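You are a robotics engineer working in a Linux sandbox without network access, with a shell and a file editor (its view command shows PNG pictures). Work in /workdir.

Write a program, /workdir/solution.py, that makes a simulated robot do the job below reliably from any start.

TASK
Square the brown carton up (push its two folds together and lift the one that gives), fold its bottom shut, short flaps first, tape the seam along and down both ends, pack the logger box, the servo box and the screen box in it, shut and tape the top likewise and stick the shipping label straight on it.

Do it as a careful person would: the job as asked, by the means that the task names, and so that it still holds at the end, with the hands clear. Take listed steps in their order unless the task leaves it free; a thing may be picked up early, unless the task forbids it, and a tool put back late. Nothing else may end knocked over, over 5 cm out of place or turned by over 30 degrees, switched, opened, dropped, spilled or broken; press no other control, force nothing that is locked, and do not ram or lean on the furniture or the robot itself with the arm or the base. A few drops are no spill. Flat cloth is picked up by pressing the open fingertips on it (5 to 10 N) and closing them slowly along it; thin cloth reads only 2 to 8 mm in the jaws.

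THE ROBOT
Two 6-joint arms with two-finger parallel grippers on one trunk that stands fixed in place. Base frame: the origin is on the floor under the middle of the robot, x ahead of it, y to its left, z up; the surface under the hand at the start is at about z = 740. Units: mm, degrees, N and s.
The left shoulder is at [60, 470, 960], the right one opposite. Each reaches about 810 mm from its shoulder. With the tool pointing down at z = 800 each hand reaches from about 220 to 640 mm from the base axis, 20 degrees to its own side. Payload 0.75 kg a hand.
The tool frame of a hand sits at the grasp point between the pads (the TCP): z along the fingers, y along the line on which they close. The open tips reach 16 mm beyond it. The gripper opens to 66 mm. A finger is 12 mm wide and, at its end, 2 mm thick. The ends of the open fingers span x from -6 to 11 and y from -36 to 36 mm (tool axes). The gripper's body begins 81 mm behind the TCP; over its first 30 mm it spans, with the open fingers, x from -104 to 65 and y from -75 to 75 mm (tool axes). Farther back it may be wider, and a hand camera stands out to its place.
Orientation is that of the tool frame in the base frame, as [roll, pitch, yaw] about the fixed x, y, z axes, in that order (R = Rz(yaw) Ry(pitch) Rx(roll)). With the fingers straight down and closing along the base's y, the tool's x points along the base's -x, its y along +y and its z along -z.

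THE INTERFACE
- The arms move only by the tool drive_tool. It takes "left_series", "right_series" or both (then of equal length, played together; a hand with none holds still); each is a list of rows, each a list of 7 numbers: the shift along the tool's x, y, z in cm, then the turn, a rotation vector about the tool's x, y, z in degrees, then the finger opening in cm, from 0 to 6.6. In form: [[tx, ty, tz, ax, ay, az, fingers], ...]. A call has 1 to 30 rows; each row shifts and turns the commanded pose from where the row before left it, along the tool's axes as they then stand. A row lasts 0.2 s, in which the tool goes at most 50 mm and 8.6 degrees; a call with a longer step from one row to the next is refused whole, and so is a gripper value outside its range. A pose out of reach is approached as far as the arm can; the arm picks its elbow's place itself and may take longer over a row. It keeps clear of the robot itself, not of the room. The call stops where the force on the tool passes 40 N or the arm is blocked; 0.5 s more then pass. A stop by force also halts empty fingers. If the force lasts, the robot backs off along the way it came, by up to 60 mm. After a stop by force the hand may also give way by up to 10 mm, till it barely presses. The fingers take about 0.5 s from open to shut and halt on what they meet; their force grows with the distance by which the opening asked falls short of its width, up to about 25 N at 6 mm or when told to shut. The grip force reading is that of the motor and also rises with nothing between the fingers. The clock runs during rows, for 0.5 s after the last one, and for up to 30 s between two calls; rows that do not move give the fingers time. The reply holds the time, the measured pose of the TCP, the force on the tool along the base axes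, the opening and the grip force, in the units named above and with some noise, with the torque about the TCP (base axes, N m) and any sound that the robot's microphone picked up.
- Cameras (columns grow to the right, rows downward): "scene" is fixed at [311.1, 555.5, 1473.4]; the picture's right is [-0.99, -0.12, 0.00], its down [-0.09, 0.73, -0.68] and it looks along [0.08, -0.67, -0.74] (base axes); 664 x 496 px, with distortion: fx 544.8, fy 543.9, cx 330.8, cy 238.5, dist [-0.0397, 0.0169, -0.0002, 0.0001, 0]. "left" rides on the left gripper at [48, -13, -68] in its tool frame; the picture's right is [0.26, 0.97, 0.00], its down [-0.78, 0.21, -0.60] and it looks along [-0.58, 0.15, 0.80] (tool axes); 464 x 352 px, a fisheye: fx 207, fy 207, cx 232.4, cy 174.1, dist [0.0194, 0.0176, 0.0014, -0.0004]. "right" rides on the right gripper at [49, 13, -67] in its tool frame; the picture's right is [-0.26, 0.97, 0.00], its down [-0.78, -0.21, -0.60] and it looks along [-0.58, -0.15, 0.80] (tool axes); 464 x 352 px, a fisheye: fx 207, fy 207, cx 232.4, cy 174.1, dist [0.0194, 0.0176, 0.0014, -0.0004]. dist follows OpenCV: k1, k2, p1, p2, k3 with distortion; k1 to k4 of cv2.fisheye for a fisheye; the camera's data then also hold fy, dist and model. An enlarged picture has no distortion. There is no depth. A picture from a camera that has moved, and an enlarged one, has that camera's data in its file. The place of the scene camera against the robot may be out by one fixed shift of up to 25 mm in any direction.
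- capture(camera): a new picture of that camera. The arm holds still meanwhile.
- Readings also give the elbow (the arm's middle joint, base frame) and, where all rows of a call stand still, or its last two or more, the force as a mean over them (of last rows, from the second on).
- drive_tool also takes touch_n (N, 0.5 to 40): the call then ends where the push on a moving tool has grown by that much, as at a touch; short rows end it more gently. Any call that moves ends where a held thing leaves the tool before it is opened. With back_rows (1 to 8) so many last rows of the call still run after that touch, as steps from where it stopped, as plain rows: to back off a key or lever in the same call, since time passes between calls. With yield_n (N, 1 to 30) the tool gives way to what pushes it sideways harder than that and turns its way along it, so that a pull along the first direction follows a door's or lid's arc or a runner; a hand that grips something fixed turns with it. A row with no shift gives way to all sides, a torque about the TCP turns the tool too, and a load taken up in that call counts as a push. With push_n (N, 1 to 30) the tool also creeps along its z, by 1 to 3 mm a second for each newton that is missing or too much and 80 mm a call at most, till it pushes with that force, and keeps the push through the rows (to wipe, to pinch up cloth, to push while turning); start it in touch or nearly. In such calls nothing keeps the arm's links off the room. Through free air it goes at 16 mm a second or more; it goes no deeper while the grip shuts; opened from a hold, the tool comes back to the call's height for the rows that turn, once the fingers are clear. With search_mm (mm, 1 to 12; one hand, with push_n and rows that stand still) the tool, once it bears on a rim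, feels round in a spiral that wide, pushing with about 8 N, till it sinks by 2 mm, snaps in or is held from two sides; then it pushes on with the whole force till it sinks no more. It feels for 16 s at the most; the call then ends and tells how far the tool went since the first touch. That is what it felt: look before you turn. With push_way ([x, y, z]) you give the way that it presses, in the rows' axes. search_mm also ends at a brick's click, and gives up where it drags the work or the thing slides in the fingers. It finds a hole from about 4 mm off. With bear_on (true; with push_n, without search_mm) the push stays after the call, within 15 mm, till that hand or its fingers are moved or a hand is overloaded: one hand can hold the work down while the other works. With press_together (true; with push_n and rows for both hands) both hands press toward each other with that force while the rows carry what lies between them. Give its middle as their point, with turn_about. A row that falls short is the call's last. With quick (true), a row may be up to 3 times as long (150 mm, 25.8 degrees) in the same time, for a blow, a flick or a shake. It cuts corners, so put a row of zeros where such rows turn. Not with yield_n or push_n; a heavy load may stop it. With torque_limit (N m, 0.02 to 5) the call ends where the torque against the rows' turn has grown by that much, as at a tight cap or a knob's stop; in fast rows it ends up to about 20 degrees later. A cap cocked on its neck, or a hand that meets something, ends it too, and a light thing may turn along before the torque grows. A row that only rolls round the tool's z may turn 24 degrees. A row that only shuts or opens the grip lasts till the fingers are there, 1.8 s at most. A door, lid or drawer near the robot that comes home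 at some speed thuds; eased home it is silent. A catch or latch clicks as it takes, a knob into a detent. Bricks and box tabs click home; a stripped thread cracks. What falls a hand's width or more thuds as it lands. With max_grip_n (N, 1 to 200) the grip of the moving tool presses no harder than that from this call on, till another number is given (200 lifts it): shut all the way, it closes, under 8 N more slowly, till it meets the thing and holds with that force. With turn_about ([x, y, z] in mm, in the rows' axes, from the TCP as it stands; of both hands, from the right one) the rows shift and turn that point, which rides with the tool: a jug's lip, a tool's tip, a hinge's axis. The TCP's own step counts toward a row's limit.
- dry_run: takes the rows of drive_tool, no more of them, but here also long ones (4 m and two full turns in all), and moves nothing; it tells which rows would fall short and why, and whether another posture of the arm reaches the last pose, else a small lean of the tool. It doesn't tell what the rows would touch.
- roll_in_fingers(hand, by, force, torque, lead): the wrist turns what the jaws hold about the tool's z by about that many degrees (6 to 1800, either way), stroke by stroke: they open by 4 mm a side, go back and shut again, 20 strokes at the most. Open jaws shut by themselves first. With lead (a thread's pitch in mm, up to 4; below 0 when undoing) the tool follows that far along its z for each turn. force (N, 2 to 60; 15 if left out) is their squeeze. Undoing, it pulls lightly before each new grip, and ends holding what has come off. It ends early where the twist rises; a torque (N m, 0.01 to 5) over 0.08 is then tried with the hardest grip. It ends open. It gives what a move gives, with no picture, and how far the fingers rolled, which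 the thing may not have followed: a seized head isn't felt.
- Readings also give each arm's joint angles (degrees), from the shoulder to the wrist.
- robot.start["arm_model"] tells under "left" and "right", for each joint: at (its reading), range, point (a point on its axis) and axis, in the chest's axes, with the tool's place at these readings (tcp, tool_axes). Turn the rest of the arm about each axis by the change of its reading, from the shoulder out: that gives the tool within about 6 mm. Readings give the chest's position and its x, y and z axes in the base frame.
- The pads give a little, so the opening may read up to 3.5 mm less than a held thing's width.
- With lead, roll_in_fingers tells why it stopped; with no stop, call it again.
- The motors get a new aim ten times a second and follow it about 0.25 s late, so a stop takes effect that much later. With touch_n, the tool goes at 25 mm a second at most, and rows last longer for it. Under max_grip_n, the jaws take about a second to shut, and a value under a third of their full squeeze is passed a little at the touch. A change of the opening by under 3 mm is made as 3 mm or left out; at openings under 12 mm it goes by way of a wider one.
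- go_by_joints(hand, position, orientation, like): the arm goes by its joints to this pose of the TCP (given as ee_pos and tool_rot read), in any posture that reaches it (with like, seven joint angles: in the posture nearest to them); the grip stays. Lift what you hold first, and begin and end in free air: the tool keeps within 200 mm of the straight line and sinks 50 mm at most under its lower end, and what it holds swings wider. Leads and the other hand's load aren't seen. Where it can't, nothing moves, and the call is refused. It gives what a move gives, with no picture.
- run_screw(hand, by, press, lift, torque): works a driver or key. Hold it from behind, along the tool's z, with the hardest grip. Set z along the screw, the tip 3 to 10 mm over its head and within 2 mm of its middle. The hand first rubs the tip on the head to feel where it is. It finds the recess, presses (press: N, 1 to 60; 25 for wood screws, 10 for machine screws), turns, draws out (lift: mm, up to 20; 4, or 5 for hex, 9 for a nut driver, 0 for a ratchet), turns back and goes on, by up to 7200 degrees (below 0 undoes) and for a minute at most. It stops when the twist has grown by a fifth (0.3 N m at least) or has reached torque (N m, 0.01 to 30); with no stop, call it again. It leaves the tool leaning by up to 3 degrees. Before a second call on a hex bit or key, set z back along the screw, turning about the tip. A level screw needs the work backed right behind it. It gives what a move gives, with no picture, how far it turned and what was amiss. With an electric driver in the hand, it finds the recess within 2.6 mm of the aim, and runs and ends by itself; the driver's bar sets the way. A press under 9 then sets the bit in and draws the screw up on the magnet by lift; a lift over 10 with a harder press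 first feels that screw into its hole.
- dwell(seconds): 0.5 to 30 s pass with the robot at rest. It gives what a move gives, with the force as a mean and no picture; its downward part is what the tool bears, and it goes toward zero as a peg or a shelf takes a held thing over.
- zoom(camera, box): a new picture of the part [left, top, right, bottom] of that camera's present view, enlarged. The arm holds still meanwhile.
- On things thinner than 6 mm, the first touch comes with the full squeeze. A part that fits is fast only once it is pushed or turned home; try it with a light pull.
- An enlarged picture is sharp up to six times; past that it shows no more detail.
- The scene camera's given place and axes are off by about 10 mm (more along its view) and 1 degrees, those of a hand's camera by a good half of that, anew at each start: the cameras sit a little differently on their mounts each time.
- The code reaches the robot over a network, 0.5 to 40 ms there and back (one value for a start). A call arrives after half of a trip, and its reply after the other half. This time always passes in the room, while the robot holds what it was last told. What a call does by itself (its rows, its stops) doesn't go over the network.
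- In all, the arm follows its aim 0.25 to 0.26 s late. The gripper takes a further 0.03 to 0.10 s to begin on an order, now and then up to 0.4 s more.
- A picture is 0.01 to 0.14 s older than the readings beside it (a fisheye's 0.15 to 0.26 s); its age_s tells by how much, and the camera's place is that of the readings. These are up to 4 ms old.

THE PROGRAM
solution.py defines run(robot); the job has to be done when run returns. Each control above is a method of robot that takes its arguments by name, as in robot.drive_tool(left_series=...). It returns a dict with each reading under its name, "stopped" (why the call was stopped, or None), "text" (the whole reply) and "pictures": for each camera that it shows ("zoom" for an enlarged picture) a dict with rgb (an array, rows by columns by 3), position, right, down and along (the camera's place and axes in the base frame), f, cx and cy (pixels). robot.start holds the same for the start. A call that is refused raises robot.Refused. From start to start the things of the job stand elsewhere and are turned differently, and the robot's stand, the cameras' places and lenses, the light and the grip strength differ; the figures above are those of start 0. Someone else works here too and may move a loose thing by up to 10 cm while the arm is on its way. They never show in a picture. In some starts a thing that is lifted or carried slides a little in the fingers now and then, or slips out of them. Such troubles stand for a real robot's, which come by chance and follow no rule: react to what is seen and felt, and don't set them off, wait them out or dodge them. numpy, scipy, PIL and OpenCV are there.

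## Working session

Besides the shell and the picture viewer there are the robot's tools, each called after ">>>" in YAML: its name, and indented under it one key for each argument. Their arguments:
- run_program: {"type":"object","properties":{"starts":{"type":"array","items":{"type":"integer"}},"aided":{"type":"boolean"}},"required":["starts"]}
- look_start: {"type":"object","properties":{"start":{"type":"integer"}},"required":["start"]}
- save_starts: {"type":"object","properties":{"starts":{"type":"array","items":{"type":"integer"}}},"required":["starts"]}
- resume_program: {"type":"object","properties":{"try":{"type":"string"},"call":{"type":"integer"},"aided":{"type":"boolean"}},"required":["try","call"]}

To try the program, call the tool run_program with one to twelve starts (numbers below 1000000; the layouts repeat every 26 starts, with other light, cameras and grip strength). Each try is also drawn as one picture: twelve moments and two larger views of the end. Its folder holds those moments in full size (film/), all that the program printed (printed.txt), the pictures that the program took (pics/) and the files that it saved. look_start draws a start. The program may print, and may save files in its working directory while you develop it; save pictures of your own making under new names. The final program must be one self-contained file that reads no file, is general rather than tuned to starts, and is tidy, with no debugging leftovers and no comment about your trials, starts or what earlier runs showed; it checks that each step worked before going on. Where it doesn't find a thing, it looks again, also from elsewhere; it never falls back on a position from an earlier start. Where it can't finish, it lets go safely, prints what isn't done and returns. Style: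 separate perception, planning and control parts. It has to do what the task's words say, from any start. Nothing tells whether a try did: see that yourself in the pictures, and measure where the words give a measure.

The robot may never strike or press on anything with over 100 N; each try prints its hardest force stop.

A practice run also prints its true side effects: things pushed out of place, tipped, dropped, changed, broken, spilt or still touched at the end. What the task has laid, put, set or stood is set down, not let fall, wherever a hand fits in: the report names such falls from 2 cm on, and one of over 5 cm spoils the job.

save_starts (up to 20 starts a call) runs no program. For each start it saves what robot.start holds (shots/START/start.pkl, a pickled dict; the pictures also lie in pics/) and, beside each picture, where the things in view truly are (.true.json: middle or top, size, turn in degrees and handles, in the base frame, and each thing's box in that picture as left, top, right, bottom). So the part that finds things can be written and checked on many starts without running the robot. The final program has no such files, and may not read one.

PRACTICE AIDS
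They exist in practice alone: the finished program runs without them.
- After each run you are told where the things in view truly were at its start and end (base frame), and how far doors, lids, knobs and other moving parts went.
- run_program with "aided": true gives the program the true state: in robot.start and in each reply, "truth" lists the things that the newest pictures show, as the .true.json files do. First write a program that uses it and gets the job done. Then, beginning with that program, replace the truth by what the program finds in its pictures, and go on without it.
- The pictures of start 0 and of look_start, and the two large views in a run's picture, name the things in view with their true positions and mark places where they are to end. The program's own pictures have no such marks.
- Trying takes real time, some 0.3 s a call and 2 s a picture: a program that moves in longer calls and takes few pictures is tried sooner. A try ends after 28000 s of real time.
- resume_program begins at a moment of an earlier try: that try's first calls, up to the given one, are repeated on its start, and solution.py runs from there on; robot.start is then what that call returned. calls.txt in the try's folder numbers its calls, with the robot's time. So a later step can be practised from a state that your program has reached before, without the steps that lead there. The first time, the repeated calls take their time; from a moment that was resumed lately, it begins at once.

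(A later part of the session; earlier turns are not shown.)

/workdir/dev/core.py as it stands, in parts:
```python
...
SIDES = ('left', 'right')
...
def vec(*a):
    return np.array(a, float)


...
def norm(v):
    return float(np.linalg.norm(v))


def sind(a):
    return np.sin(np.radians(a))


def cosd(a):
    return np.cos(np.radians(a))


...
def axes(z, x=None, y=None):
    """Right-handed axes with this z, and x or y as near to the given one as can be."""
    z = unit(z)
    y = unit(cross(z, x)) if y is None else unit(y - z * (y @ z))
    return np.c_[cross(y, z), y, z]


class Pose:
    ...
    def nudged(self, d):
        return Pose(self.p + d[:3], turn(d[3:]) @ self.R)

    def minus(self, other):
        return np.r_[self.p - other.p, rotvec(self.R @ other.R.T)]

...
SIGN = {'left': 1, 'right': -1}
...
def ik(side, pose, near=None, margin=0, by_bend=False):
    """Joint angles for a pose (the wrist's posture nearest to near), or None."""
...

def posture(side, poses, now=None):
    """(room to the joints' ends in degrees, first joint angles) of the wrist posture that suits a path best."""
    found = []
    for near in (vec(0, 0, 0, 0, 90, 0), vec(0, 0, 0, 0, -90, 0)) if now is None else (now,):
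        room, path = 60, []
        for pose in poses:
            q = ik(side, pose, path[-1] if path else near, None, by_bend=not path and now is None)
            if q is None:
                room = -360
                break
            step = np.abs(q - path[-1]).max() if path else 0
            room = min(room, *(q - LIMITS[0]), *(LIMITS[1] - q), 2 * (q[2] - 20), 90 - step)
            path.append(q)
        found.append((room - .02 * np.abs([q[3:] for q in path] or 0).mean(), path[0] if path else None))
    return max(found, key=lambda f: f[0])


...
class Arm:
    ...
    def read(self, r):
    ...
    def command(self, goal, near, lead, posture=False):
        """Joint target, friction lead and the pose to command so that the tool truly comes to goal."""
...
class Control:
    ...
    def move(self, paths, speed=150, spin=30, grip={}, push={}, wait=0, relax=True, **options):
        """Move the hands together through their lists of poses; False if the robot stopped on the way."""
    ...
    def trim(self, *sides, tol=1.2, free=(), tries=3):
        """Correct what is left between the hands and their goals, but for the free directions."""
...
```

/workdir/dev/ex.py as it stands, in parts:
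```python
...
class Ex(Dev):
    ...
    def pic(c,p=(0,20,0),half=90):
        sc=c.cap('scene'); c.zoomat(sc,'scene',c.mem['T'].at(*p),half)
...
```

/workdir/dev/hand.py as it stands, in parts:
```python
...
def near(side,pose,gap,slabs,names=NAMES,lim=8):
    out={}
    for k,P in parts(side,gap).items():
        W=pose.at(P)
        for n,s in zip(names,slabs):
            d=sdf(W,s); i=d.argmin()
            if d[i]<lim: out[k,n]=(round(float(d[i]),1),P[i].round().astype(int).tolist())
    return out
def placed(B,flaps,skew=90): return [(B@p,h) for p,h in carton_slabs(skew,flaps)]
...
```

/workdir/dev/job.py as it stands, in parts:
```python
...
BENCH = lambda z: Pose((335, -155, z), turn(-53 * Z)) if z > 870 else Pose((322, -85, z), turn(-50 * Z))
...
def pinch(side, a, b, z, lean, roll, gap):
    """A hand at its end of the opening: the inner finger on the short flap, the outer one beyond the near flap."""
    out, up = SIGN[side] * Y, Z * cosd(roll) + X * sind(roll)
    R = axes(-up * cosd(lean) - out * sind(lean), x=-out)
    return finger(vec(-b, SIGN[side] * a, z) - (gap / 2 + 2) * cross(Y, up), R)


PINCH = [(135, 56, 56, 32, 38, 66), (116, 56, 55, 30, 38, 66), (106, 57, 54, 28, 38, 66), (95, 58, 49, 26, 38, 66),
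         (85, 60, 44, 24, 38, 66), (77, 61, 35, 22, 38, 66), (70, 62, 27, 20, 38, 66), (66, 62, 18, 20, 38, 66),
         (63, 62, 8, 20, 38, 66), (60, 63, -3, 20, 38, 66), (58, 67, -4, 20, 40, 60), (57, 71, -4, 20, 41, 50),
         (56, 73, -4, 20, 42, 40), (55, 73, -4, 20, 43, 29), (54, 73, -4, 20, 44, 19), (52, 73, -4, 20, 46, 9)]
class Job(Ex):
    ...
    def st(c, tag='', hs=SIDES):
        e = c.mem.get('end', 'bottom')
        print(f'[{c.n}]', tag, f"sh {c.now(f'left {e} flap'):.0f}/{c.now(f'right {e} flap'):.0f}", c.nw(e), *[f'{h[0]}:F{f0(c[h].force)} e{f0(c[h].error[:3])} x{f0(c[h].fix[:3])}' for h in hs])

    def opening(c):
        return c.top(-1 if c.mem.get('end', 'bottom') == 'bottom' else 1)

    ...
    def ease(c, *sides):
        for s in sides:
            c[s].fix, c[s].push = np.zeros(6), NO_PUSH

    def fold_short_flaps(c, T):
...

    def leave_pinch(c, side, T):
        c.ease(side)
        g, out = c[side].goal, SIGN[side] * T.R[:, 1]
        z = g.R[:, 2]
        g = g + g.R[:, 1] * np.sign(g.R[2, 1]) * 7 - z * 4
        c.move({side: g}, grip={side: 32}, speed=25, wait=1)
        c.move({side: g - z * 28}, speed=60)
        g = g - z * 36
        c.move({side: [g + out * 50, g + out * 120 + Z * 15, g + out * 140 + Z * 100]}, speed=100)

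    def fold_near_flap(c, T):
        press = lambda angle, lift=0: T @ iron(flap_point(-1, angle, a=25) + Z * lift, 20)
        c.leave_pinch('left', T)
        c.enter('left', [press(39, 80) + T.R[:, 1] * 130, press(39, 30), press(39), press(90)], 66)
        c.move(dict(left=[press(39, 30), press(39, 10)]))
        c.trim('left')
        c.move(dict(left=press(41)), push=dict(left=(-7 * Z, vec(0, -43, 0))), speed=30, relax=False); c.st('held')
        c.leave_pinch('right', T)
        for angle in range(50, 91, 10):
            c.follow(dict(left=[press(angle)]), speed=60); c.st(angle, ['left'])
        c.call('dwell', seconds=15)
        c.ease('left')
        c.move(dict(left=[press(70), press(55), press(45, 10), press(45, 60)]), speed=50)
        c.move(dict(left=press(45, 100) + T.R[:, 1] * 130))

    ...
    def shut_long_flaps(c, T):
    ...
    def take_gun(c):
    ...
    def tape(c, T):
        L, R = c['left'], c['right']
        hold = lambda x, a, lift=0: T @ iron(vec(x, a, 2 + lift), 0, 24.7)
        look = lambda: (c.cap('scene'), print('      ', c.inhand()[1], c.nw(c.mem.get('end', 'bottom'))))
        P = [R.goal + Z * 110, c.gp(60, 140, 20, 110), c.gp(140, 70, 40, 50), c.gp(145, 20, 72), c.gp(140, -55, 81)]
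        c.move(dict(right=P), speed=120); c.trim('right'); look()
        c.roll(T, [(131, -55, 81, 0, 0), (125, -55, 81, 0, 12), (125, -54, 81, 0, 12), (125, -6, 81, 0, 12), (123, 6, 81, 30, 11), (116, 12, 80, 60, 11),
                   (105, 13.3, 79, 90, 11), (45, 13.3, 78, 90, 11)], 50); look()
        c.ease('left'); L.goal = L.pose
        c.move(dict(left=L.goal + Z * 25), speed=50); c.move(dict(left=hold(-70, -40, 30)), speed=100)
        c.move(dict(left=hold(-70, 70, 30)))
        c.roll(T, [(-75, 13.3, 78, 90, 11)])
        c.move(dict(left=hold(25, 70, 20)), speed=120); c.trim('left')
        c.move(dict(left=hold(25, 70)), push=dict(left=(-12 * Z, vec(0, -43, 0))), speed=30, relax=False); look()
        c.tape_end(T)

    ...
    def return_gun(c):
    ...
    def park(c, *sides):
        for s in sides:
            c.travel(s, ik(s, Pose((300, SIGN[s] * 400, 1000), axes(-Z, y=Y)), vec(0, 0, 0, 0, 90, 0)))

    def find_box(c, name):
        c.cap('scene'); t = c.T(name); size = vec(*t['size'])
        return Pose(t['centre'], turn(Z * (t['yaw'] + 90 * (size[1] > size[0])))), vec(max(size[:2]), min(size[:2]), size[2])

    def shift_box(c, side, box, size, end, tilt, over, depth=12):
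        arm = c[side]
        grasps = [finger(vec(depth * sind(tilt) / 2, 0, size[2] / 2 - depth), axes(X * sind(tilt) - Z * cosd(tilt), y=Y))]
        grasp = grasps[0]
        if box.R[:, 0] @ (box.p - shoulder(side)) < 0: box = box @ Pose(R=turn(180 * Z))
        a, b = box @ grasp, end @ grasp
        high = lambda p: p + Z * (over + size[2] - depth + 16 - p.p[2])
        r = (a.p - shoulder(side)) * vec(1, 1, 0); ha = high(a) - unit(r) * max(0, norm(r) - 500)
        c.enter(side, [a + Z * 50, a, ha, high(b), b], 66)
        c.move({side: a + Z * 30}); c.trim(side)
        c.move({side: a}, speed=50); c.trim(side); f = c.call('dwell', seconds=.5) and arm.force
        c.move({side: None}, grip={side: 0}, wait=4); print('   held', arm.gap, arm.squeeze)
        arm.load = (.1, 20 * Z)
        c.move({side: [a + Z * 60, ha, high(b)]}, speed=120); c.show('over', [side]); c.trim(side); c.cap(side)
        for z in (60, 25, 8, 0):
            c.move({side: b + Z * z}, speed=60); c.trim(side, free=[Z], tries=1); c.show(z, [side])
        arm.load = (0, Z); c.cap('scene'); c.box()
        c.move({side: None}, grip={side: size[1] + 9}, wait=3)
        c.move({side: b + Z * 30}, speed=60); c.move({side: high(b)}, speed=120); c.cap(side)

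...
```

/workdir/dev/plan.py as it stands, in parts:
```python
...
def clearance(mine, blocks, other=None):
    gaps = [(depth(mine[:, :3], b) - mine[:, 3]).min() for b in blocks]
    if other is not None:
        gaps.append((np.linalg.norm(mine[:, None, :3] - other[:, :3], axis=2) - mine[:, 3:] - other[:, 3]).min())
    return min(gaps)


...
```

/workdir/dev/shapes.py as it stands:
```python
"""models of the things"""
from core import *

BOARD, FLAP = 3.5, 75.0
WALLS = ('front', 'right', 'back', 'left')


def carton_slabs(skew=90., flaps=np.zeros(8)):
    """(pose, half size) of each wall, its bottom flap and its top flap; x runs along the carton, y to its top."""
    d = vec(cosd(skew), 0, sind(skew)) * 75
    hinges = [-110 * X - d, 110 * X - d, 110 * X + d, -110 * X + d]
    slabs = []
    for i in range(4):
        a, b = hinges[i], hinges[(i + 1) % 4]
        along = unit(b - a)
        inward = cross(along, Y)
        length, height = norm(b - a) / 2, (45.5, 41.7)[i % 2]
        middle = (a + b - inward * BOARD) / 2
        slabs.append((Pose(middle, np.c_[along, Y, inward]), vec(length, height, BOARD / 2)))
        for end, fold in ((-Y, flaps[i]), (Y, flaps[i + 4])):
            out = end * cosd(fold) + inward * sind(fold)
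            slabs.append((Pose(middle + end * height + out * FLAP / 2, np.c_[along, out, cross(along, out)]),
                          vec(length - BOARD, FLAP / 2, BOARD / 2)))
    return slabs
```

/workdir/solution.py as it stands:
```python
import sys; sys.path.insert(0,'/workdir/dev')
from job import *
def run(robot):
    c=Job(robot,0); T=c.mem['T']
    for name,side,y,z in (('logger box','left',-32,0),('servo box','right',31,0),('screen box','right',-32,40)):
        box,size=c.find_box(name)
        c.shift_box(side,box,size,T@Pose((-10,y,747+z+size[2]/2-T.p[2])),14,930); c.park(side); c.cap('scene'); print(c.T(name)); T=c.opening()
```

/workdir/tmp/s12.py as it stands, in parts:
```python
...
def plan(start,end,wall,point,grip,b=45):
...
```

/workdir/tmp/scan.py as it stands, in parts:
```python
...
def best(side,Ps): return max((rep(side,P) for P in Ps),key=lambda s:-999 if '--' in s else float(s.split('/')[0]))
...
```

>>> resume_program:
  try: "085_start0"
  call: 282
  aided: true

```text
start 0: the program crashed; ended at 390 s after 1 calls; force stops 0; side effects: none; picture: runs/086_start0/film.png
truly, at the start (base frame, mm): brown carton middle [324.0, -44.0, 742.0], turned -94.0 degrees; logger box middle [542.0, 143.0, 760.0], turned -27.0 degrees; brown carton inside top [284.0, -41.0, 818.0], turned -94.0 degrees; servo box middle [605.0, -196.0, 757.0], turned 141.0 degrees; screen box middle [520.0, -31.0, 755.0], turned 75.0 degrees; shipping label middle [539.0, -321.0, 815.0], turned -87.0 degrees; brown carton back top flap middle [396.0, -200.0, 751.0], turned to 0.0 degrees (shut 90.0, open 0.0); brown carton back wall middle [312.0, -194.0, 751.0], turned to 178.0 degrees (shut 90.0, open 0.0); brown carton back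 bottom flap middle [229.0, -187.0, 751.0], turned to 0.0 degrees (shut 90.0, open 0.0); brown carton front top flap middle [407.0, -51.0, 742.0], turned to 0.0 degrees (shut 90.0, open 0.0); label feeder middle [565.0, -320.0, 777.0], turned -87.0 degrees; brown carton left top flap middle [406.0, -15.0, 748.0], turned to 0.0 degrees (shut 90.0, open 0.0); brown carton left wall middle [327.0, -9.0, 748.0], turned to 2.0 degrees (shut 90.0, open 0.0); brown carton front bottom flap middle [240.0, -38.0, 742.0], turned to 0.0 degrees (shut 90.0, open 0.0); brown carton left bottom flap middle [247.0, -3.0, 748.0], turned to 0.0 degrees (shut 90.0, open 0.0); red tape gun middle [458.0, -501.0, 769.0], turned 3.0 degrees
truly, at the end (base frame, mm): brown carton middle [253.0, -3.0, 788.0], turned 91.0 degrees; logger box middle [542.0, 143.0, 760.0], turned -27.0 degrees; servo box middle [605.0, -196.0, 757.0], turned 141.0 degrees; screen box middle [520.0, -31.0, 755.0], turned 75.0 degrees; shipping label middle [539.0, -321.0, 815.0], turned -87.0 degrees; red tape gun middle [461.0, -501.0, 769.0], turned 3.0 degrees; brown carton left top flap middle [332.0, -114.0, 867.0], turned to 0.3 degrees (shut 90.0, open 0.0); brown carton right top flap middle [328.0, 110.0, 867.0], turned to -0.0 degrees (shut 90.0, open 0.0); label feeder middle [565.0, -320.0, 777.0], turned -87.0 degrees; brown carton left wall middle [331.0, -114.0, 787.0], turned to 90.6 degrees (shut 90.0, open 0.0); brown carton right wall middle [328.0, 110.0, 787.0], turned to 90.6 degrees (shut 90.0, open 0.0); yellow cloth middle [577.0, 343.0, 763.0], its own corners [[670.0, 352.0, 741.0], [631.0, 289.0, 741.0], [522.0, 301.0, 741.0], [547.0, 438.0, 750.0]], 22% lying open; brown carton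 left bottom flap middle [331.0, -76.0, 746.0], turned to 89.7 degrees (shut 90.0, open 0.0); brown carton right bottom flap middle [328.0, 71.0, 746.0], turned to 89.7 degrees (shut 90.0, open 0.0); brown carton front top flap middle [254.0, -3.0, 871.0], turned to 1.3 degrees (shut 90.0, open 0.0); brown carton back top flap middle [406.0, -2.0, 871.0], turned to 0.3 degrees (shut 90.0, open 0.0)
truly, parts that move: brown carton back top flap turns from 90 (shut) to 0 (open) degrees: 0 at the start, -1.7 to 1.4 on the way, 0.3 at the end; brown carton back wall turns from 90 (shut) to 0 (open) degrees: 178 at the start, 89.4 to 178 on the way, 89.4 at the end; brown carton back bottom flap turns from 90 (shut) to 0 (open) degrees: 0 at the start, 0 to 90 on the way, 89.9 at the end; brown carton front top flap turns from 90 (shut) to 0 (open) degrees: 0 at the start, 0 to 1.3 on the way, 1.3 at the end; brown carton left top flap turns from 90 (shut) to 0 (open) degrees: 0 at the start, 0 to 0.3 on the way, 0.3 at the end; brown carton left wall turns from 90 (shut) to 0 (open) degrees: 2 at the start, 2 to 90.6 on the way, 90.6 at the end; brown carton front bottom flap turns from 90 (shut) to 0 (open) degrees: 0 at the start, 0 to 89.9 on the way, 89.9 at the end; brown carton left bottom flap turns from 90 (shut) to 0 (open) degrees: 0 at the start, 0 to 89.7 on the way, 89.7 at the end
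resumed; match 0.05 call 295
   room -69Traceback (most recent call last):
  File "<frozen runpy>", line 203, in _run_module_as_main
  File "<frozen runpy>", line 88, in _run_code
  File "solution.py", line 7, in run
    c.shift_box(side,box,size,T@Pose((-10,y,747+z+size[2]/2-T.p[2])),14,930); c.park(side); c.cap('scene'); print(c.T(name)); T=c.opening()
    ~~~~~~~~~~~^^^^^^^^^^^^^^^^^^^^^^^^^^^^^^^^^^^^^^^^^^^^^^^^^^^^^^^^^^^^^
  File "/workdir/dev/job.py", line 272, in shift_box
    c.enter(side, [a + Z * 50, a, ha, high(b), b], 66)
    ~~~~~~~^^^^^^^^^^^^^^^^^^^^^^^^^^^^^^^^^^^^^^^^^^^
  File "/workdir/dev/job.py", line 80, in enter
    if room < 0: raise Failed(f'the {side} hand cannot reach {path[-1].p.round()}')
                 ^^^^^^^^^^^^^^^^^^^^^^^^^^^^^^^^^^^^^^^^^^^^^^^^^^^^^^^^^^^^^^^^^^
core.Failed: the left hand cannot reach [318. -34. 791.]
```

```bash
cd /workdir; python3 - <<'E'
s=open('dev/core.py').read()
s=s.replace('''def posture(side, poses, now=None):
    """(room to the joints' ends in degrees, first joint angles) of the wrist posture that suits a path best."""
    found = []
''','''def filled(poses):
    """The path through these poses in short steps."""
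    path = poses[:1]
    for a, b in zip(poses, poses[1:]):
        d = b.minus(a)
        n = int(max(norm(d[:3]) / 50, norm(d[3:]) / 12)) + 1
        path += [a.nudged(d * k / n) for k in range(1, n + 1)]
    return path


def posture(side, poses, now=None):
    """(room to the joints' ends in degrees, first joint angles) of the wrist posture that suits a path best."""
    found, poses = [], filled(poses)
''').replace("90 - step)","70 - step)")
open('dev/core.py','w').write(s)
E
cat > tmp/fake.py <<'E'
"""kinematic stand-in: python3 tmp/fake.py RUN  -> runs solution.py from the last state of that run"""
import sys,pickle,os,runpy; sys.path.insert(0,'/workdir/dev')
import job,dbg
from job import *
f=open(f'/workdir/runs/{sys.argv[1]}_start0/st2.pkl','rb')
while True:
    try: e=pickle.load(f)
    except: break
def init(s,robot,st=None):
    s.arms,s.mem,s.n,s.truth=e['arms'],e['mem'],e['n'],e['truth']; s.reply=dict(text='snap',stopped=None)
def play(s,plan,options,tries=3):
    for h,rows in plan.items():
        a=s[h]; a.goal,a.aim,a.lead,a.sent=rows[-1]; a.q=ik(h,a.goal,a.aim,None)-a.offset; a.gap=a.grip
    return True
def jump(s,h,goal,near=None):
    a=s[h]; q=ik(h,goal,near); a.fix=np.zeros(6); q,_,a.sent=a.command(goal,q,None); a.goal,a.aim,a.q=goal,q,q; return True
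Job.__init__=init; Job.play=play; Job.jump=jump; Job.call=lambda s,*a,**k:{}; Job.cap=Job.zoomat=Job.pic=Job.done=Job.box=Job.show=Job.st=lambda *a,**k:None
Job.opening=lambda s:s.mem['T']; _c=Job.carry
def carry(s,T,end,*a,**k): _c(s,T,end,*a,**k); s.mem['T']=end
Job.carry=carry
runpy.run_path('/workdir/solution.py')['run'](None)
E
python3 tmp/fake.py 086 2>&1 | cut -c1-150 | tail
```

```text
   travel left 1 1 hops [ 16.3 -19.4 121.6  -0.   77.8  16.3]
{'name': 'logger box', 'centre': [542.0, 143.0, 760.0], 'size': [55.0, 120.0, 40.0], 'yaw': -27.0, 'tilt': 0, 'foot_top_z': [740.0, 780.0]}
   room 13   travel right 2 2 hops [ 24.6  52.2  52.4   6.9  63.  -28.9]
   held 0 0.0
   travel right 1 1 hops [ 16.3 -19.4 121.6   0.   77.8  16.3]
{'name': 'servo box', 'centre': [605.0, -196.0, 757.0], 'size': [50.0, 75.0, 34.0], 'yaw': 141.0, 'tilt': 0, 'foot_top_z': [740.0, 774.0]}
   room 3   travel right 1 1 hops [ 41.1  62.8  32.2   8.1  73.4 -35.4]
   held 0 0.0
   travel right 1 1 hops [ 16.3 -19.4 121.6   0.   77.8  16.3]
{'name': 'screen box', 'centre': [520.0, -31.0, 755.0], 'size': [80.0, 50.0, 30.0], 'yaw': 75.0, 'tilt': 0, 'foot_top_z': [740.0, 770.0]}
```

>>> resume_program:
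  try: "085_start0"
  call: 282
  aided: true

```text
start 0: the program ran to its end; ended at 511 s after 95 calls; force stops 0; side effects: none; picture: runs/087_start0/film.png
truly, at the start (base frame, mm): brown carton middle [324.0, -44.0, 742.0], turned -94.0 degrees; logger box middle [542.0, 143.0, 760.0], turned -27.0 degrees; brown carton inside top [284.0, -41.0, 818.0], turned -94.0 degrees; servo box middle [605.0, -196.0, 757.0], turned 141.0 degrees; screen box middle [520.0, -31.0, 755.0], turned 75.0 degrees; shipping label middle [539.0, -321.0, 815.0], turned -87.0 degrees; brown carton back top flap middle [396.0, -200.0, 751.0], turned to 0.0 degrees (shut 90.0, open 0.0); brown carton back wall middle [312.0, -194.0, 751.0], turned to 178.0 degrees (shut 90.0, open 0.0); brown carton back bottom flap middle [229.0, -187.0, 751.0], turned to 0.0 degrees (shut 90.0, open 0.0); brown carton front top flap middle [407.0, -51.0, 742.0], turned to 0.0 degrees (shut 90.0, open 0.0); label feeder middle [565.0, -320.0, 777.0], turned -87.0 degrees; brown carton left top flap middle [406.0, -15.0, 748.0], turned to 0.0 degrees (shut 90.0, open 0.0); brown carton left wall middle [327.0, -9.0, 748.0], turned to 2.0 degrees (shut 90.0, open 0.0); brown carton front bottom flap middle [240.0, -38.0, 742.0], turned to 0.0 degrees (shut 90.0, open 0.0); brown carton left bottom flap middle [247.0, -3.0, 748.0], turned to 0.0 degrees (shut 90.0, open 0.0); red tape gun middle [458.0, -501.0, 769.0], turned 3.0 degrees
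truly, at the end (base frame, mm): brown carton middle [240.0, -5.0, 787.0], turned 93.0 degrees; logger box middle [307.0, -33.0, 767.0], turned 93.0 degrees; brown carton inside top [317.0, 0.0, 748.0], turned 93.0 degrees; servo box middle [310.0, 26.0, 763.0], turned 91.0 degrees; screen box middle [313.0, -28.0, 801.0], turned 4.0 degrees; shipping label middle [539.0, -321.0, 815.0], turned -87.0 degrees; red tape gun middle [461.0, -501.0, 769.0], turned 3.0 degrees; brown carton left top flap middle [323.0, -113.0, 867.0], turned to 0.3 degrees (shut 90.0, open 0.0); brown carton right top flap middle [311.0, 110.0, 867.0], turned to -0.0 degrees (shut 90.0, open 0.0); label feeder middle [565.0, -320.0, 777.0], turned -87.0 degrees; brown carton left wall middle [323.0, -113.0, 788.0], turned to 90.6 degrees (shut 90.0, open 0.0); brown carton right wall middle [311.0, 110.0, 788.0], turned to 90.6 degrees (shut 90.0, open 0.0); yellow cloth middle [577.0, 343.0, 763.0], its own corners [[670.0, 352.0, 741.0], [631.0, 289.0, 741.0], [522.0, 301.0, 741.0], [547.0, 438.0, 750.0]], 22% lying open; brown carton left bottom flap middle [322.0, -75.0, 746.0], turned to 89.7 degrees (shut 90.0, open 0.0); brown carton right bottom flap middle [313.0, 72.0, 746.0], turned to 89.7 degrees (shut 90.0, open 0.0); brown carton front top flap middle [253.0, -4.0, 869.0], turned to 18.7 degrees (shut 90.0, open 0.0)
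truly, parts that move: brown carton back top flap turns from 90 (shut) to 0 (open) degrees: 0 at the start, 0 to 2 on the way, 1.3 at the end; brown carton back wall turns from 90 (shut) to 0 (open) degrees: 178 at the start, 89.4 to 178 on the way, 89.4 at the end; brown carton back bottom flap turns from 90 (shut) to 0 (open) degrees: 0 at the start, 0 to 89.9 on the way, 89.9 at the end; brown carton front top flap turns from 90 (shut) to 0 (open) degrees: 0 at the start, 0 to 52.6 on the way, 18.7 at the end; brown carton left top flap turns from 90 (shut) to 0 (open) degrees: 0 at the start, 0 to 0.3 on the way, 0.3 at the end; brown carton left wall turns from 90 (shut) to 0 (open) degrees: 2 at the start, 2 to 90.6 on the way, 90.6 at the end; brown carton front bottom flap turns from 90 (shut) to 0 (open) degrees: 0 at the start, 0 to 90 on the way, 89.9 at the end; brown carton left bottom flap turns from 90 (shut) to 0 (open) degrees: 0 at the start, 0 to 89.7 on the way, 89.7 at the end
resumed; match 0.0 call 296
   room 9   travel left 1 1 hops [ 29.2  56.1  43.5  14.2  80.2 -90.3]
   held 53.1 24.8
[308] over | L [317 -35 971] e[-1 -1 -3 0 -0 -0] F[-4 10 -8] g53
[312] 60 | L [318 -34 850] e[-0 1 -0 -0 0 -0] F[3 -7 -3] g53
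[314] 25 | L [316 -37 836] e[-1 -3 20 -1 -0 0] F[3 -5 11] g53
[316] 8 | L [319 -37 834] e[1 -2 35 -1 0 1] F[4 -10 20] g53
[318] 0 | L [318 -37 833] e[0 -2 43 -1 -0 1] F[-2 6 24] g53
     box [329 -2 788] u[-0.01, 1.0, 0.0] v[-0.0, -0.0, 1.0] th91 bot(f,r,b,l) 90 90 90 90 top 8 -0 0 0 res 0.9
   travel left 1 1 hops [ 16.3 -19.4 121.6  -0.   77.8  16.3]
{'name': 'logger box', 'centre': [321.0, -34.0, 767.0], 'size': [55.0, 120.0, 40.0], 'yaw': 92.0, 'tilt': 6, 'foot_top_z': [744.0, 790.0]}
     box [330 -2 788] u[-0.01, 1.0, -0.0] v[-0.0, 0.0, 1.0] th91 bot(f,r,b,l) - 90 - 90 top 1 -0 - 0 res 0.9
   room 13   travel right 2 2 hops [ 24.6  52.2  52.4   6.9  63.  -28.9]
   held 47.9 25.1
[340] over | R [317 28 968] e[-0 -0 0 0 0 -0] F[-1 -2 -2] g48
[343] 60 | R [314 28 848] e[-3 -1 4 -0 0 -0] F[-4 -9 -1] g48
[345] 25 | R [319 30 836] e[3 2 27 1 -0 -1] F[-5 -12 16] g48
[347] 8 | R [324 29 830] e[8 1 37 0 -0 -1] F[6 5 22] g48
[349] 0 | R [317 28 817] e[0 -1 33 0 -0 -0] F[4 -0 16] g48
     box [319 -3 801] u[-0.02, 1.0, -0.0] v[-0.2, -0.0, 0.98] th91 bot(f,r,b,l) 90 90 90 90 top 49 -0 2 - res 0.8
   travel right 1 1 hops [ 16.3 -19.4 121.6   0.   77.8  16.3]
{'name': 'servo box', 'centre': [310.0, 26.0, 763.0], 'size': [50.0, 75.0, 34.0], 'yaw': 91.0, 'tilt': 6, 'foot_top_z': [744.0, 783.0]}
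     box [318 -2 788] u[-0.05, 1.0, 0.0] v[-0.0, -0.0, 1.0] th91 bot(f,r,b,l) - 90 - 90 top 19 -0 - 0 res 0.7
   room 3   travel right 1 1 hops [ 41.1  62.8  32.2   8.1  73.4 -35.4]
   held 47.2 24.4
[372] over | R [307 -34 968] e[-0 -0 4 -0 -0 0] F[-2 -6 -4] g47
[377] 60 | R [307 -33 880] e[0 1 -0 0 0 0] F[0 2 -2] g47
[378] 25 | R [307 -34 845] e[-0 0 -0 0 -0 0] F[1 2 -0] g47
[380] 8 | R [307 -34 831] e[0 -0 2 -0 -0 -0] F[1 2 -1] g47
[382] 0 | R [308 -33 829] e[1 1 8 0 -0 -0] F[2 3 3] g47
     box [317 -1 788] u[-0.05, 1.0, -0.0] v[-0.01, 0.0, 1.0] th91 bot(f,r,b,l) 90 90 90 90 top 24 - 1 0 res 0.8
   travel right 1 1 hops [ 16.3 -19.4 121.6   0.   77.8  16.3]
{'name': 'screen box', 'centre': [313.0, -28.0, 801.0], 'size': [80.0, 50.0, 30.0], 'yaw': 4.0, 'tilt': 7, 'foot_top_z': [784.0, 819.0]}
     box [317 -2 788] u[-0.05, 1.0, -0.0] v[-0.0, -0.0, 1.0] th91 bot(f,r,b,l) - 90 - 90 top 19 -0 - 0 res 0.7
```

```bash
cd /workdir; cat > tmp/s15.py <<'E'
import sys; sys.path.insert(0,'/workdir/dev')
from job import *
from hand import *
B=Pose((0,0,787.5),np.c_[Y,Z,X]); S=placed(B,[90]*4+[0]*4)
for z in (785,791,800):
  for tilt in (8,12,16,20,24):
    o=[]
    for x in (5,10,15,20,25,30,35):
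        P=Pose((x,30,z),axes(X*sind(tilt)-Z*cosd(tilt),y=Y)); n=near('left',P,59,S,lim=30)
        e=min([v[0] for k,v in n.items() if k[0] in('eye','body')] or [30]); d=min([v[0] for k,v in n.items() if k[0]=='d405'] or [30])
        o.append(f'{x}:{e:.0f}/{d:.0f}')
    print(z,tilt,*o)
E
python3 tmp/s15.py
```

```text
785 8 5:2/-1 10:7/-1 15:12/0 20:17/2 25:22/4 30:25/5 35:20/6
785 12 5:-2/0 10:1/1 15:6/2 20:11/4 25:16/5 30:21/6 35:26/7
785 16 5:-2/4 10:-2/4 15:-0/5 20:5/6 25:10/7 30:15/8 35:20/8
785 20 5:-2/11 10:-2/9 15:-2/8 20:-0/9 25:5/9 30:10/10 35:15/10
785 24 5:-2/21 10:-2/17 15:-2/14 20:-2/13 25:-0/12 30:5/13 35:10/13
791 8 5:2/3 10:7/5 15:12/6 20:17/8 25:22/9 30:25/11 35:20/12
791 12 5:-2/6 10:1/7 15:6/8 20:11/9 25:16/11 30:21/12 35:26/13
791 16 5:-2/10 10:-2/10 15:-0/11 20:5/12 25:10/13 30:15/13 35:20/14
791 20 5:-2/16 10:-2/15 15:-2/14 20:-0/15 25:5/15 30:10/16 35:15/16
791 24 5:-2/25 10:-2/22 15:-2/20 20:-2/18 25:-0/18 30:5/19 35:10/19
800 8 5:2/12 10:7/13 15:12/15 20:17/16 25:22/18 30:25/19 35:20/21
800 12 5:-2/15 10:1/16 15:6/17 20:11/18 25:16/19 30:21/20 35:26/22
800 16 5:-2/19 10:-2/19 15:-0/20 20:5/21 25:10/22 30:15/22 35:20/23
800 20 5:-2/24 10:-2/24 15:-2/23 20:-0/24 25:5/24 30:10/25 35:15/25
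800 24 5:-2/30 10:-2/30 15:-2/28 20:-2/28 25:-0/28 30:5/28 35:10/28
```

```bash
cd /workdir; python3 - <<'E'
s=open('dev/job.py').read()
s=s.replace("def shift_box(c, side, box, size, end, tilt, over, depth=12):","def shift_box(c, side, box, size, end, tilt, over, depth=12, ahead=0):").replace("vec(depth * sind(tilt) / 2, 0,","vec(ahead + depth * sind(tilt) / 2, 0,").replace("for z in (60, 25, 8, 0):","for z in (60, 15, 0):").replace("c.trim(side); c.cap(side)","c.trim(side)").replace("speed=120); c.cap(side)","speed=120)")
open('dev/job.py','w').write(s)
E
cat > solution.py <<'E'
import sys; sys.path.insert(0,'/workdir/dev')
from job import *
def run(robot):
    c=Job(robot,0); T=c.mem['T']
    for name,side,x,ahead,y,z,tilt in (('logger box','left',5,20,-31,0,13),('servo box','right',24,5,31,0,12),('screen box','right',10,15,-31,41,18)):
        box,size=c.find_box(name)
        c.shift_box(side,box,size,T@Pose((x,y,747+z+size[2]/2-T.p[2])),tilt,925,12,ahead); c.park(side); T=c.opening(); print(c.T(name))
    c.fold_short_flaps(T); c.fold_near_flap(T); c.park(*SIDES); T=c.opening()
    c.carry(T,BENCH(T.p[2]),4); T=c.opening()
E
python3 tmp/fake.py 086 2>&1 | cut -c1-150 | grep -v "^{" | tail -22
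```

```text
   room 9   travel left 1 1 hops [ 31.5  56.6  42.5  13.2  80.2 -87.7]
   held 0 0.2
   travel left 1 1 hops [ 16.3 -19.4 121.6  -0.   77.8  16.3]
   room 10   travel right 2 2 hops [ 25.1  55.3  45.9   5.6  68.  -27.5]
   held 0 0.0
   travel right 1 1 hops [ 16.3 -19.4 121.6   0.   77.8  16.3]
   room 2   travel right 1 1 hops [ 41.2  63.4  31.8  10.6  70.  -36.2]
   held 0 0.0
   travel right 1 1 hops [ 16.3 -19.4 121.6   0.   77.8  16.3]
   room 28   travel left 1 1 hops [ 33.9   6.  112.5  48.5  78.  118.1]
   room 28   travel right 1 1 hops [ 32.6   6.9 111.3  47.4  80.2 116.5]
   room 29   travel left 1 2 hops [ 77.2   3.7 120.1 -76.3  68.   28.7]
   travel left 1 1 hops [ 16.3 -19.4 121.6  -0.   77.8  16.3]
   travel right 1 1 hops [ 16.3 -19.4 121.6   0.   77.8  16.3]
   room 27   travel right 1 1 hops [ 49.9  40.3  49.    9.9  79.4 -41.9]
   pinched 1 0.0
```

>>> resume_program:
  try: "085_start0"
  call: 282
  aided: true

```text
start 0: the program ran to its end; ended at 596 s after 137 calls; force stops 0; side effects: none; picture: runs/088_start0/film.png
truly, at the start (base frame, mm): brown carton middle [324.0, -44.0, 742.0], turned -94.0 degrees; logger box middle [542.0, 143.0, 760.0], turned -27.0 degrees; brown carton inside top [284.0, -41.0, 818.0], turned -94.0 degrees; servo box middle [605.0, -196.0, 757.0], turned 141.0 degrees; screen box middle [520.0, -31.0, 755.0], turned 75.0 degrees; shipping label middle [539.0, -321.0, 815.0], turned -87.0 degrees; brown carton back top flap middle [396.0, -200.0, 751.0], turned to 0.0 degrees (shut 90.0, open 0.0); brown carton back wall middle [312.0, -194.0, 751.0], turned to 178.0 degrees (shut 90.0, open 0.0); brown carton back bottom flap middle [229.0, -187.0, 751.0],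 turned to 0.0 degrees (shut 90.0, open 0.0); brown carton front top flap middle [407.0, -51.0, 742.0], turned to 0.0 degrees (shut 90.0, open 0.0); label feeder middle [565.0, -320.0, 777.0], turned -87.0 degrees; brown carton left top flap middle [406.0, -15.0, 748.0], turned to 0.0 degrees (shut 90.0, open 0.0); brown carton left wall middle [327.0, -9.0, 748.0], turned to 2.0 degrees (shut 90.0, open 0.0); brown carton front bottom flap middle [240.0, -38.0, 742.0], turned to 0.0 degrees (shut 90.0, open 0.0); brown carton left bottom flap middle [247.0, -3.0, 748.0], turned to 0.0 degrees (shut 90.0, open 0.0); red tape gun middle [458.0, -501.0, 769.0], turned 3.0 degrees
truly, at the end (base frame, mm): brown carton middle [272.0, -28.0, 788.0], turned 41.0 degrees; logger box middle [308.0, -114.0, 766.0], turned 39.0 degrees; servo box middle [364.0, -94.0, 763.0], turned 40.0 degrees; screen box middle [338.0, -113.0, 799.0], turned -48.0 degrees; shipping label middle [539.0, -321.0, 815.0], turned -87.0 degrees; brown carton back top flap middle [372.0, -145.0, 871.0], turned to 0.0 degrees (shut 90.0, open 0.0); brown carton left top flap middle [267.0, -136.0, 836.0], turned to 79.6 degrees (shut 90.0, open 0.0); brown carton right top flap middle [378.0, -37.0, 834.0], turned to 83.0 degrees (shut 90.0, open 0.0); brown carton front top flap middle [281.0, -37.0, 869.0], turned to 18.8 degrees (shut 90.0, open 0.0); brown carton back wall middle [372.0, -145.0, 787.0], turned to 89.5 degrees (shut 90.0, open 0.0); brown carton right wall middle [407.0, -13.0, 788.0], turned to 90.5 degrees (shut 90.0, open 0.0); brown carton left wall middle [238.0, -160.0, 788.0], turned to 90.5 degrees (shut 90.0, open 0.0); brown carton back bottom flap middle [347.0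, -116.0, 742.0], turned to 89.9 degrees (shut 90.0, open 0.0); brown carton right bottom flap middle [377.0, -37.0, 746.0], turned to 89.7 degrees (shut 90.0, open 0.0); brown carton front bottom flap middle [297.0, -57.0, 742.0], turned to 89.9 degrees (shut 90.0, open 0.0); label feeder middle [565.0, -320.0, 777.0], turned -87.0 degrees
truly, parts that move: brown carton back top flap turns from 90 (shut) to 0 (open) degrees: 0 at the start, -1 to 0.3 on the way, 0 at the end; brown carton back wall turns from 90 (shut) to 0 (open) degrees: 178 at the start, 89.4 to 178 on the way, 89.5 at the end; brown carton back bottom flap turns from 90 (shut) to 0 (open) degrees: 0 at the start, 0 to 89.9 on the way, 89.9 at the end; brown carton front top flap turns from 90 (shut) to 0 (open) degrees: 0 at the start, 0 to 45.3 on the way, 18.8 at the end; brown carton left top flap turns from 90 (shut) to 0 (open) degrees: 0 at the start, 0 to 94.6 on the way, 79.6 at the end; brown carton left wall turns from 90 (shut) to 0 (open) degrees: 2 at the start, 2 to 90.6 on the way, 90.5 at the end; brown carton front bottom flap turns from 90 (shut) to 0 (open) degrees: 0 at the start, 0 to 89.9 on the way, 89.9 at the end; brown carton left bottom flap turns from 90 (shut) to 0 (open) degrees: 0 at the start, 0 to 89.7 on the way, 89.7 at the end
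80.0, 50.0, 30.0], 'yaw': 1.0, 'tilt': 7, 'foot_top_z': [783.0, 819.0]}
   room 28   travel left 1 1 hops [ 33.9   6.  112.5  48.5  78.  118.1]
   room 28   travel right 1 1 hops [ 32.6   6.9 111.3  47.4  80.3 116.5]
[383] (116, 56, 55) sh 4/5 long 1.3/0.2 sw 89.9 90.6 [407 -2 787] y91.0 l:F[-8 8 0] e[1 2 0] x[-1 -1 -0] r:F[-8 -9 0] e[-0 -2 -0] x[0 1 0]
[385] (95, 58, 49) sh 24/25 long 1.3/0.2 sw 89.9 90.6 [406 -2 788] y91.0 l:F[-8 10 2] e[1 1 0] x[-3 -3 1] r:F[-8 -11 1] e[3 -2 0] x[-4 4 1]
[387] (77, 61, 35) sh 48/48 long 1.3/0.2 sw 89.9 90.6 [405 -2 792] y91.0 l:F[-7 11 2] e[0 -1 1] x[-5 -4 -1] r:F[-5 -11 4] e[2 0 1] x[-9 5 -0]
[389] (66, 62, 18) sh 69/67 long 1.3/0.2 sw 89.9 90.6 [405 -2 792] y91.0 l:F[-5 10 4] e[2 -2 1] x[-6 -2 -2] r:F[-2 -7 5] e[2 2 1] x[-11 4 -2]
[391] (60, 63, -3) sh 92/91 long 1.3/0.2 sw 89.9 90.6 [405 -2 790] y91.0 l:F[4 0 7] e[1 -0 -0] x[-6 -0 -3] r:F[-3 -7 6] e[-2 1 1] x[-8 2 -2]
[393] (57, 71, -4) sh 93/91 long 1.3/0.2 sw 89.9 90.6 [406 -2 788] y91.0 l:F[-8 9 5] e[-3 -1 -1] x[-2 0 -2] r:F[-8 -10 5] e[-5 1 -0] x[-1 0 -1]
[395] (55, 73, -4) sh 91/91 long 20.7/0.2 sw 89.9 90.6 [402 0 787] y92.0 l:F[-12 12 8] e[-5 -1 0] x[3 1 -2] r:F[-12 -11 9] e[-5 2 1] x[6 -3 -3]
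[397] (52, 73, -4) sh 91/92 long 39.2/0.2 sw 89.9 90.6 [407 1 787] y92.0 l:F[-12 10 5] e[-1 -0 -1] x[7 3 -2] r:F[-13 -10 8] e[-1 1 1] x[11 -5 -4]
   room 29   travel left 1 2 hops [ 77.1   3.7 120.1 -76.3  67.9  28.7]
[408] held sh 89/87 long 42.0/0.2 sw 89.9 90.5 [416 12 788] y90.0 l:F[0 -2 10] e[2 1 -1] x[0 0 -2] r:F[-4 0 5] e[7 2 2] x[11 -5 -4]
[412] 50 sh 79/83 long 18.3/0.3 sw 89.9 90.5 [387 -126 787] y84.0 l:F[-4 11 4] e[0 3 -10] x[-0 -2 5]
[413] 60 sh 79/83 long 18.3/0.3 sw 89.9 90.5 [387 -126 787] y84.0 l:F[-4 11 3] e[-0 1 -3] x[0 -2 7]
[414] 70 sh 79/83 long 18.3/0.3 sw 89.9 90.5 [387 -126 787] y84.0 l:F[-3 11 3] e[-0 -0 -0] x[0 -2 8]
[415] 80 sh 79/83 long 18.3/0.3 sw 89.9 90.5 [387 -126 787] y84.0 l:F[-4 12 3] e[-1 0 -1] x[1 -2 8]
[416] 90 sh 79/83 long 18.8/0.3 sw 89.9 90.5 [387 -126 787] y84.0 l:F[-6 11 5] e[-3 -3 2] x[3 -0 7]
   travel left 1 1 hops [ 16.3 -19.4 121.6  -0.   77.8  16.3]
   travel right 1 1 hops [ 16.3 -19.4 121.6   0.   77.8  16.3]
     box [311 -118 788] u[0.1, 1.0, -0.0] v[0.0, 0.0, 1.0] th90 bot(f,r,b,l) 90 - - 90 top 20 - 0 80 res 0.9
   room 41   travel right 1 1 hops [ 46.5  24.5  74.5   0.   81.  -37.9]
   pinched 2.5 24.6
     box [322 -86 788] u[0.75, 0.66, -0.0] v[0.0, -0.0, 1.0] th90 bot(f,r,b,l) 90 90 - - top 19 83 0 80 res 0.9
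```

```bash
cd /workdir
cat > tmp/n.py <<'E'
import sys,pickle,glob; sys.path.insert(0,'/workdir/dev')
import job
d=glob.glob(f'/workdir/runs/{sys.argv[1]}*')[0]; f=open(d+'/st2.pkl','rb'); C={}
while True:
    try: e=pickle.load(f); C[e['n']]=e['clock']
    except: break
L=[l.split() for l in open(d+'/calls.txt') if l[0].isdigit()]
for n in sys.argv[2:]: print(n,C[int(n)],[(l[0],l[1],l[3]) for l in L if abs(float(l[1])-C[int(n)])<.25])
E
python3 tmp/n.py 088 397
python3 - <<'E'
s=open('/workdir/dev/job.py').read()
a=s.index("    def leave_pinch"); b=s.index("    def fold_near_flap")
s=s[:a]+'''    def leave_pinch(c, side, T):
        arm = c[side]
        c.ease(side)
        g, out = arm.pose, SIGN[side] * T.R[:, 1]
        g = g + g.R[:, 1] * np.sign(g.R[2, 1]) * 14 + T.R @ vec(3, 0, 3)
        c.move({side: g}, grip={side: 40}, speed=25, wait=1); c.st('open', [side])
        g = g + T.R @ vec(20, 0, 9)
        c.move({side: g}, speed=60); c.trim(side, tol=2, tries=1); c.st('clear', [side])
        c.move({side: [g + out * 50 + Z * 3, g + out * 120 + Z * 15, g + out * 140 + Z * 100]}, speed=100); c.st('out', [side])

'''+s[b:]
open('/workdir/dev/job.py','w').write(s)
E
cat > tmp/s16.py <<'E'
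import sys; sys.path.insert(0,'/workdir/dev')
from job import *
from hand import *
B=Pose((0,0,-45.5),np.c_[Y,Z,X]); S=placed(B,[90]*4+[41,88,0,88])
g=pinch('left',*PINCH[-1]); print(near('left',g,9,S,lim=12))
g = g + g.R[:, 1] * np.sign(g.R[2, 1]) * 14 + vec(3, 0, 3); print(near('left',g,40,S,lim=14))
g=g+vec(20,0,9)
for p in (g,g+Y*25,g+Y*50+Z*3,g+Y*85+Z*9): print({k:v[0] for k,v in near('left',p,40,S,lim=16).items()})
E
python3 tmp/s16.py
cat > solution.py <<'E'
import sys; sys.path.insert(0,'/workdir/dev')
from job import *
def run(robot):
    c=Job(robot,0); T=c.mem['T']
    c.fold_near_flap(T); c.park(*SIDES); T=c.opening()
    c.carry(T,BENCH(T.p[2]),4); T=c.opening(); c.shut_long_flaps(T); T=c.opening(); c.take_gun()
    c.tape(T); c.return_gun(); c.park(*SIDES); c.pic((0,0,0),90); c.opening()
E
```

```text
397 525.9 [('382', '525.9', 'drive_tool')]
{('fp', 'front.wall'): (4.3, [-4, 4, 16]), ('fp', 'front.top'): (2.5, [16, 10, -57]), ('fp', 'right.top'): (9.0, [8, 4, 16]), ('fm', 'front.wall'): (-0.3, [-4, -4, 16]), ('fm', 'front.top'): (1.9, [-3, -5, 15]), ('fm', 'right.top'): (-1.7, [7, -7, 14]), ('rail', 'front.top'): (4.5, [-9, 4, -72]), ('rail', 'right.wall'): (10.5, [-22, -75, -83]), ('rail', 'right.top'): (2.9, [-8, -75, -71])}
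{('fm', 'front.wall'): (3.8, [-4, -20, 16]), ('fm', 'front.top'): (3.4, [-4, -20, 16]), ('fm', 'right.top'): (-1.7, [-4, -23, 13]), ('rail', 'front.top'): (8.7, [-9, -10, -72])}
{('fm', 'front.top'): 12.6, ('fm', 'right.top'): 6.2, ('rail', 'back.top'): -0.7}
{('fm', 'front.top'): 12.6, ('fm', 'right.top'): 7.0, ('rail', 'back.top'): -0.7}
{('fm', 'front.top'): 10.6, ('fm', 'right.wall'): 13.7, ('fm', 'right.top'): 10.9, ('rail', 'back.top'): 14.4}
{}
```

```bash
cd /workdir; sed -i 's/np.sign(g.R\[2, 1\]) \* 14 + T.R @ vec(3, 0, 3)/np.sign(g.R[2, 1]) * 22 + T.R @ vec(3, 0, 3)/; s/grip={side: 40}, speed=25, wait=1); c.st/grip={side: 56}, speed=50, wait=1); c.st/; s/g = g + T.R @ vec(20, 0, 9)/g = g + T.R @ vec(15, 0, 6)/' dev/job.py; python3 tmp/fake.py 088 2>&1 | tail -3 >/dev/null; cp solution.py tmp/keep.py; cat > solution.py <<'E'
import sys; sys.path.insert(0,'/workdir/dev')
from job import *
def run(robot):
    c=Job(robot,0); T=c.mem['T']; c.inhand=lambda:(0,'')
    c.shut_long_flaps(T); T=c.opening(); c.take_gun()
    c.tape(T); c.return_gun(); c.park(*SIDES)
E
python3 tmp/fake.py 088 2>&1 | cut -c1-150| grep -v "^ *long" | tail -30; cp tmp/keep.py solution.py
```

```text
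[434] [-104 10 68 90 10] [0.0 -104.0 10.0] [-2 -1 -3] [-0 -0 -0]
[434] [-108 10 68 90 10] [0.0 -108.0 10.0] [-2 -1 -3] [-0 -0 -0]
[434] [-112 10 68 90 10] [0.0 -112.0 10.0] [-2 -1 -3] [-0 0 0]
[434] [-116 10 68 90 10] [-0.0 -116.0 10.0] [-2 -1 -3] [-0 -0 0]
[434] [-120 10 68 90 10] [0.0 -120.0 10.0] [-2 -1 -3] [-0 0 -0]
[434] [-124 10 68 90 10] [-0.0 -124.0 10.0] [-2 -1 -3] [-0 0 -0]
[434] [-128 10 68 90 10] [0.0 -128.0 10.0] [-2 -1 -3] [-0 -0 -0]
[434] [-132 10 68 90 10] [0.0 -132.0 10.0] [-2 -1 -3] [0 -0 0]
   slip 6.13883351925882
[434] [-121 -56 43 180 11] [0.0 -121.0 -56.0] [-2 -1 -3] [-0 -0 -0]
[434] [-121 -56 48 180 8] [-0.0 -121.0 -56.0] [-2 -1 -3] [-0 0 0]
Traceback (most recent call last):
  File "/workdir/tmp/fake.py", line 21, in <module>
    runpy.run_path('/workdir/solution.py')['run'](None)
    ~~~~~~~~~~~~~~~~~~~~~~~~~~~~~~~~~~~~~~~~~~~~~^^^^^^
  File "/workdir/solution.py", line 6, in run
    c.tape(T); c.return_gun(); c.park(*SIDES)
    ~~~~~~^^^
  File "/workdir/dev/job.py", line 198, in tape
    c.tape_end(T)
    ~~~~~~~~~~^^^
  File "/workdir/dev/job.py", line 219, in tape_end
    c.move(dict(left=[L.goal + Z * 30, L.goal + Z * 110 + T.R @ vec(-120, 120, 0)]), speed=100)
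    ~~~~~~^^^^^^^^^^^^^^^^^^^^^^^^^^^^^^^^^^^^^^^^^^^^^^^^^^^^^^^^^^^^^^^^^^^^^^^^^^^^^^^^^^^^^
  File "/workdir/dev/core.py", line 306, in move
    plan[s].append((goal, *arm.command(goal, *plan[s][-1][1:3])))
                           ~~~~~~~~~~~^^^^^^^^^^^^^^^^^^^^^^^^^
  File "/workdir/dev/core.py", line 239, in command
    raise Failed(f'the {self.side} hand cannot reach {goal.p.round()}')
core.Failed: the left hand cannot reach [401.  76. 968.]
```

```bash
cd /workdir; sed -i "s/c.move(dict(left=\[L.goal + Z \* 30, L.goal + Z \* 110 + T.R @ vec(-120, 120, 0)\]), speed=100)/c.move(dict(left=L.goal + Z * 70), speed=100); c.park('left')/" dev/job.py; cp solution.py tmp/keep.py; cat > solution.py <<'E'
import sys; sys.path.insert(0,'/workdir/dev')
from job import *
def run(robot):
    c=Job(robot,0); T=c.mem['T']; c.inhand=lambda:(0,'')
    c.shut_long_flaps(T); T=c.opening(); c.take_gun()
    c.tape(T); c.return_gun(); c.park(*SIDES)
E
python3 tmp/fake.py 088 2>&1 | cut -c1-150| grep -v "^ *long" | tail -5; cp tmp/keep.py solution.py
```

```text
(np.float64(44.415393161346735), array([-6.9,  8.9, 90.1,  0. , 81. , -9.9]))
     gun  c[461 -501 769] y3.0 t0 in hand: c[-3 17 132] h[90 -1 132]
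     gun  c[461 -501 769] y3.0 t0 in hand: c[-42 17 146] h[51 -1 146]
   travel left 1 1 hops [ 16.3 -19.4 121.6  -0.   77.8  16.3]
   travel right 1 1 hops [ 16.3 -19.4 121.6   0.   77.8  16.3]
```

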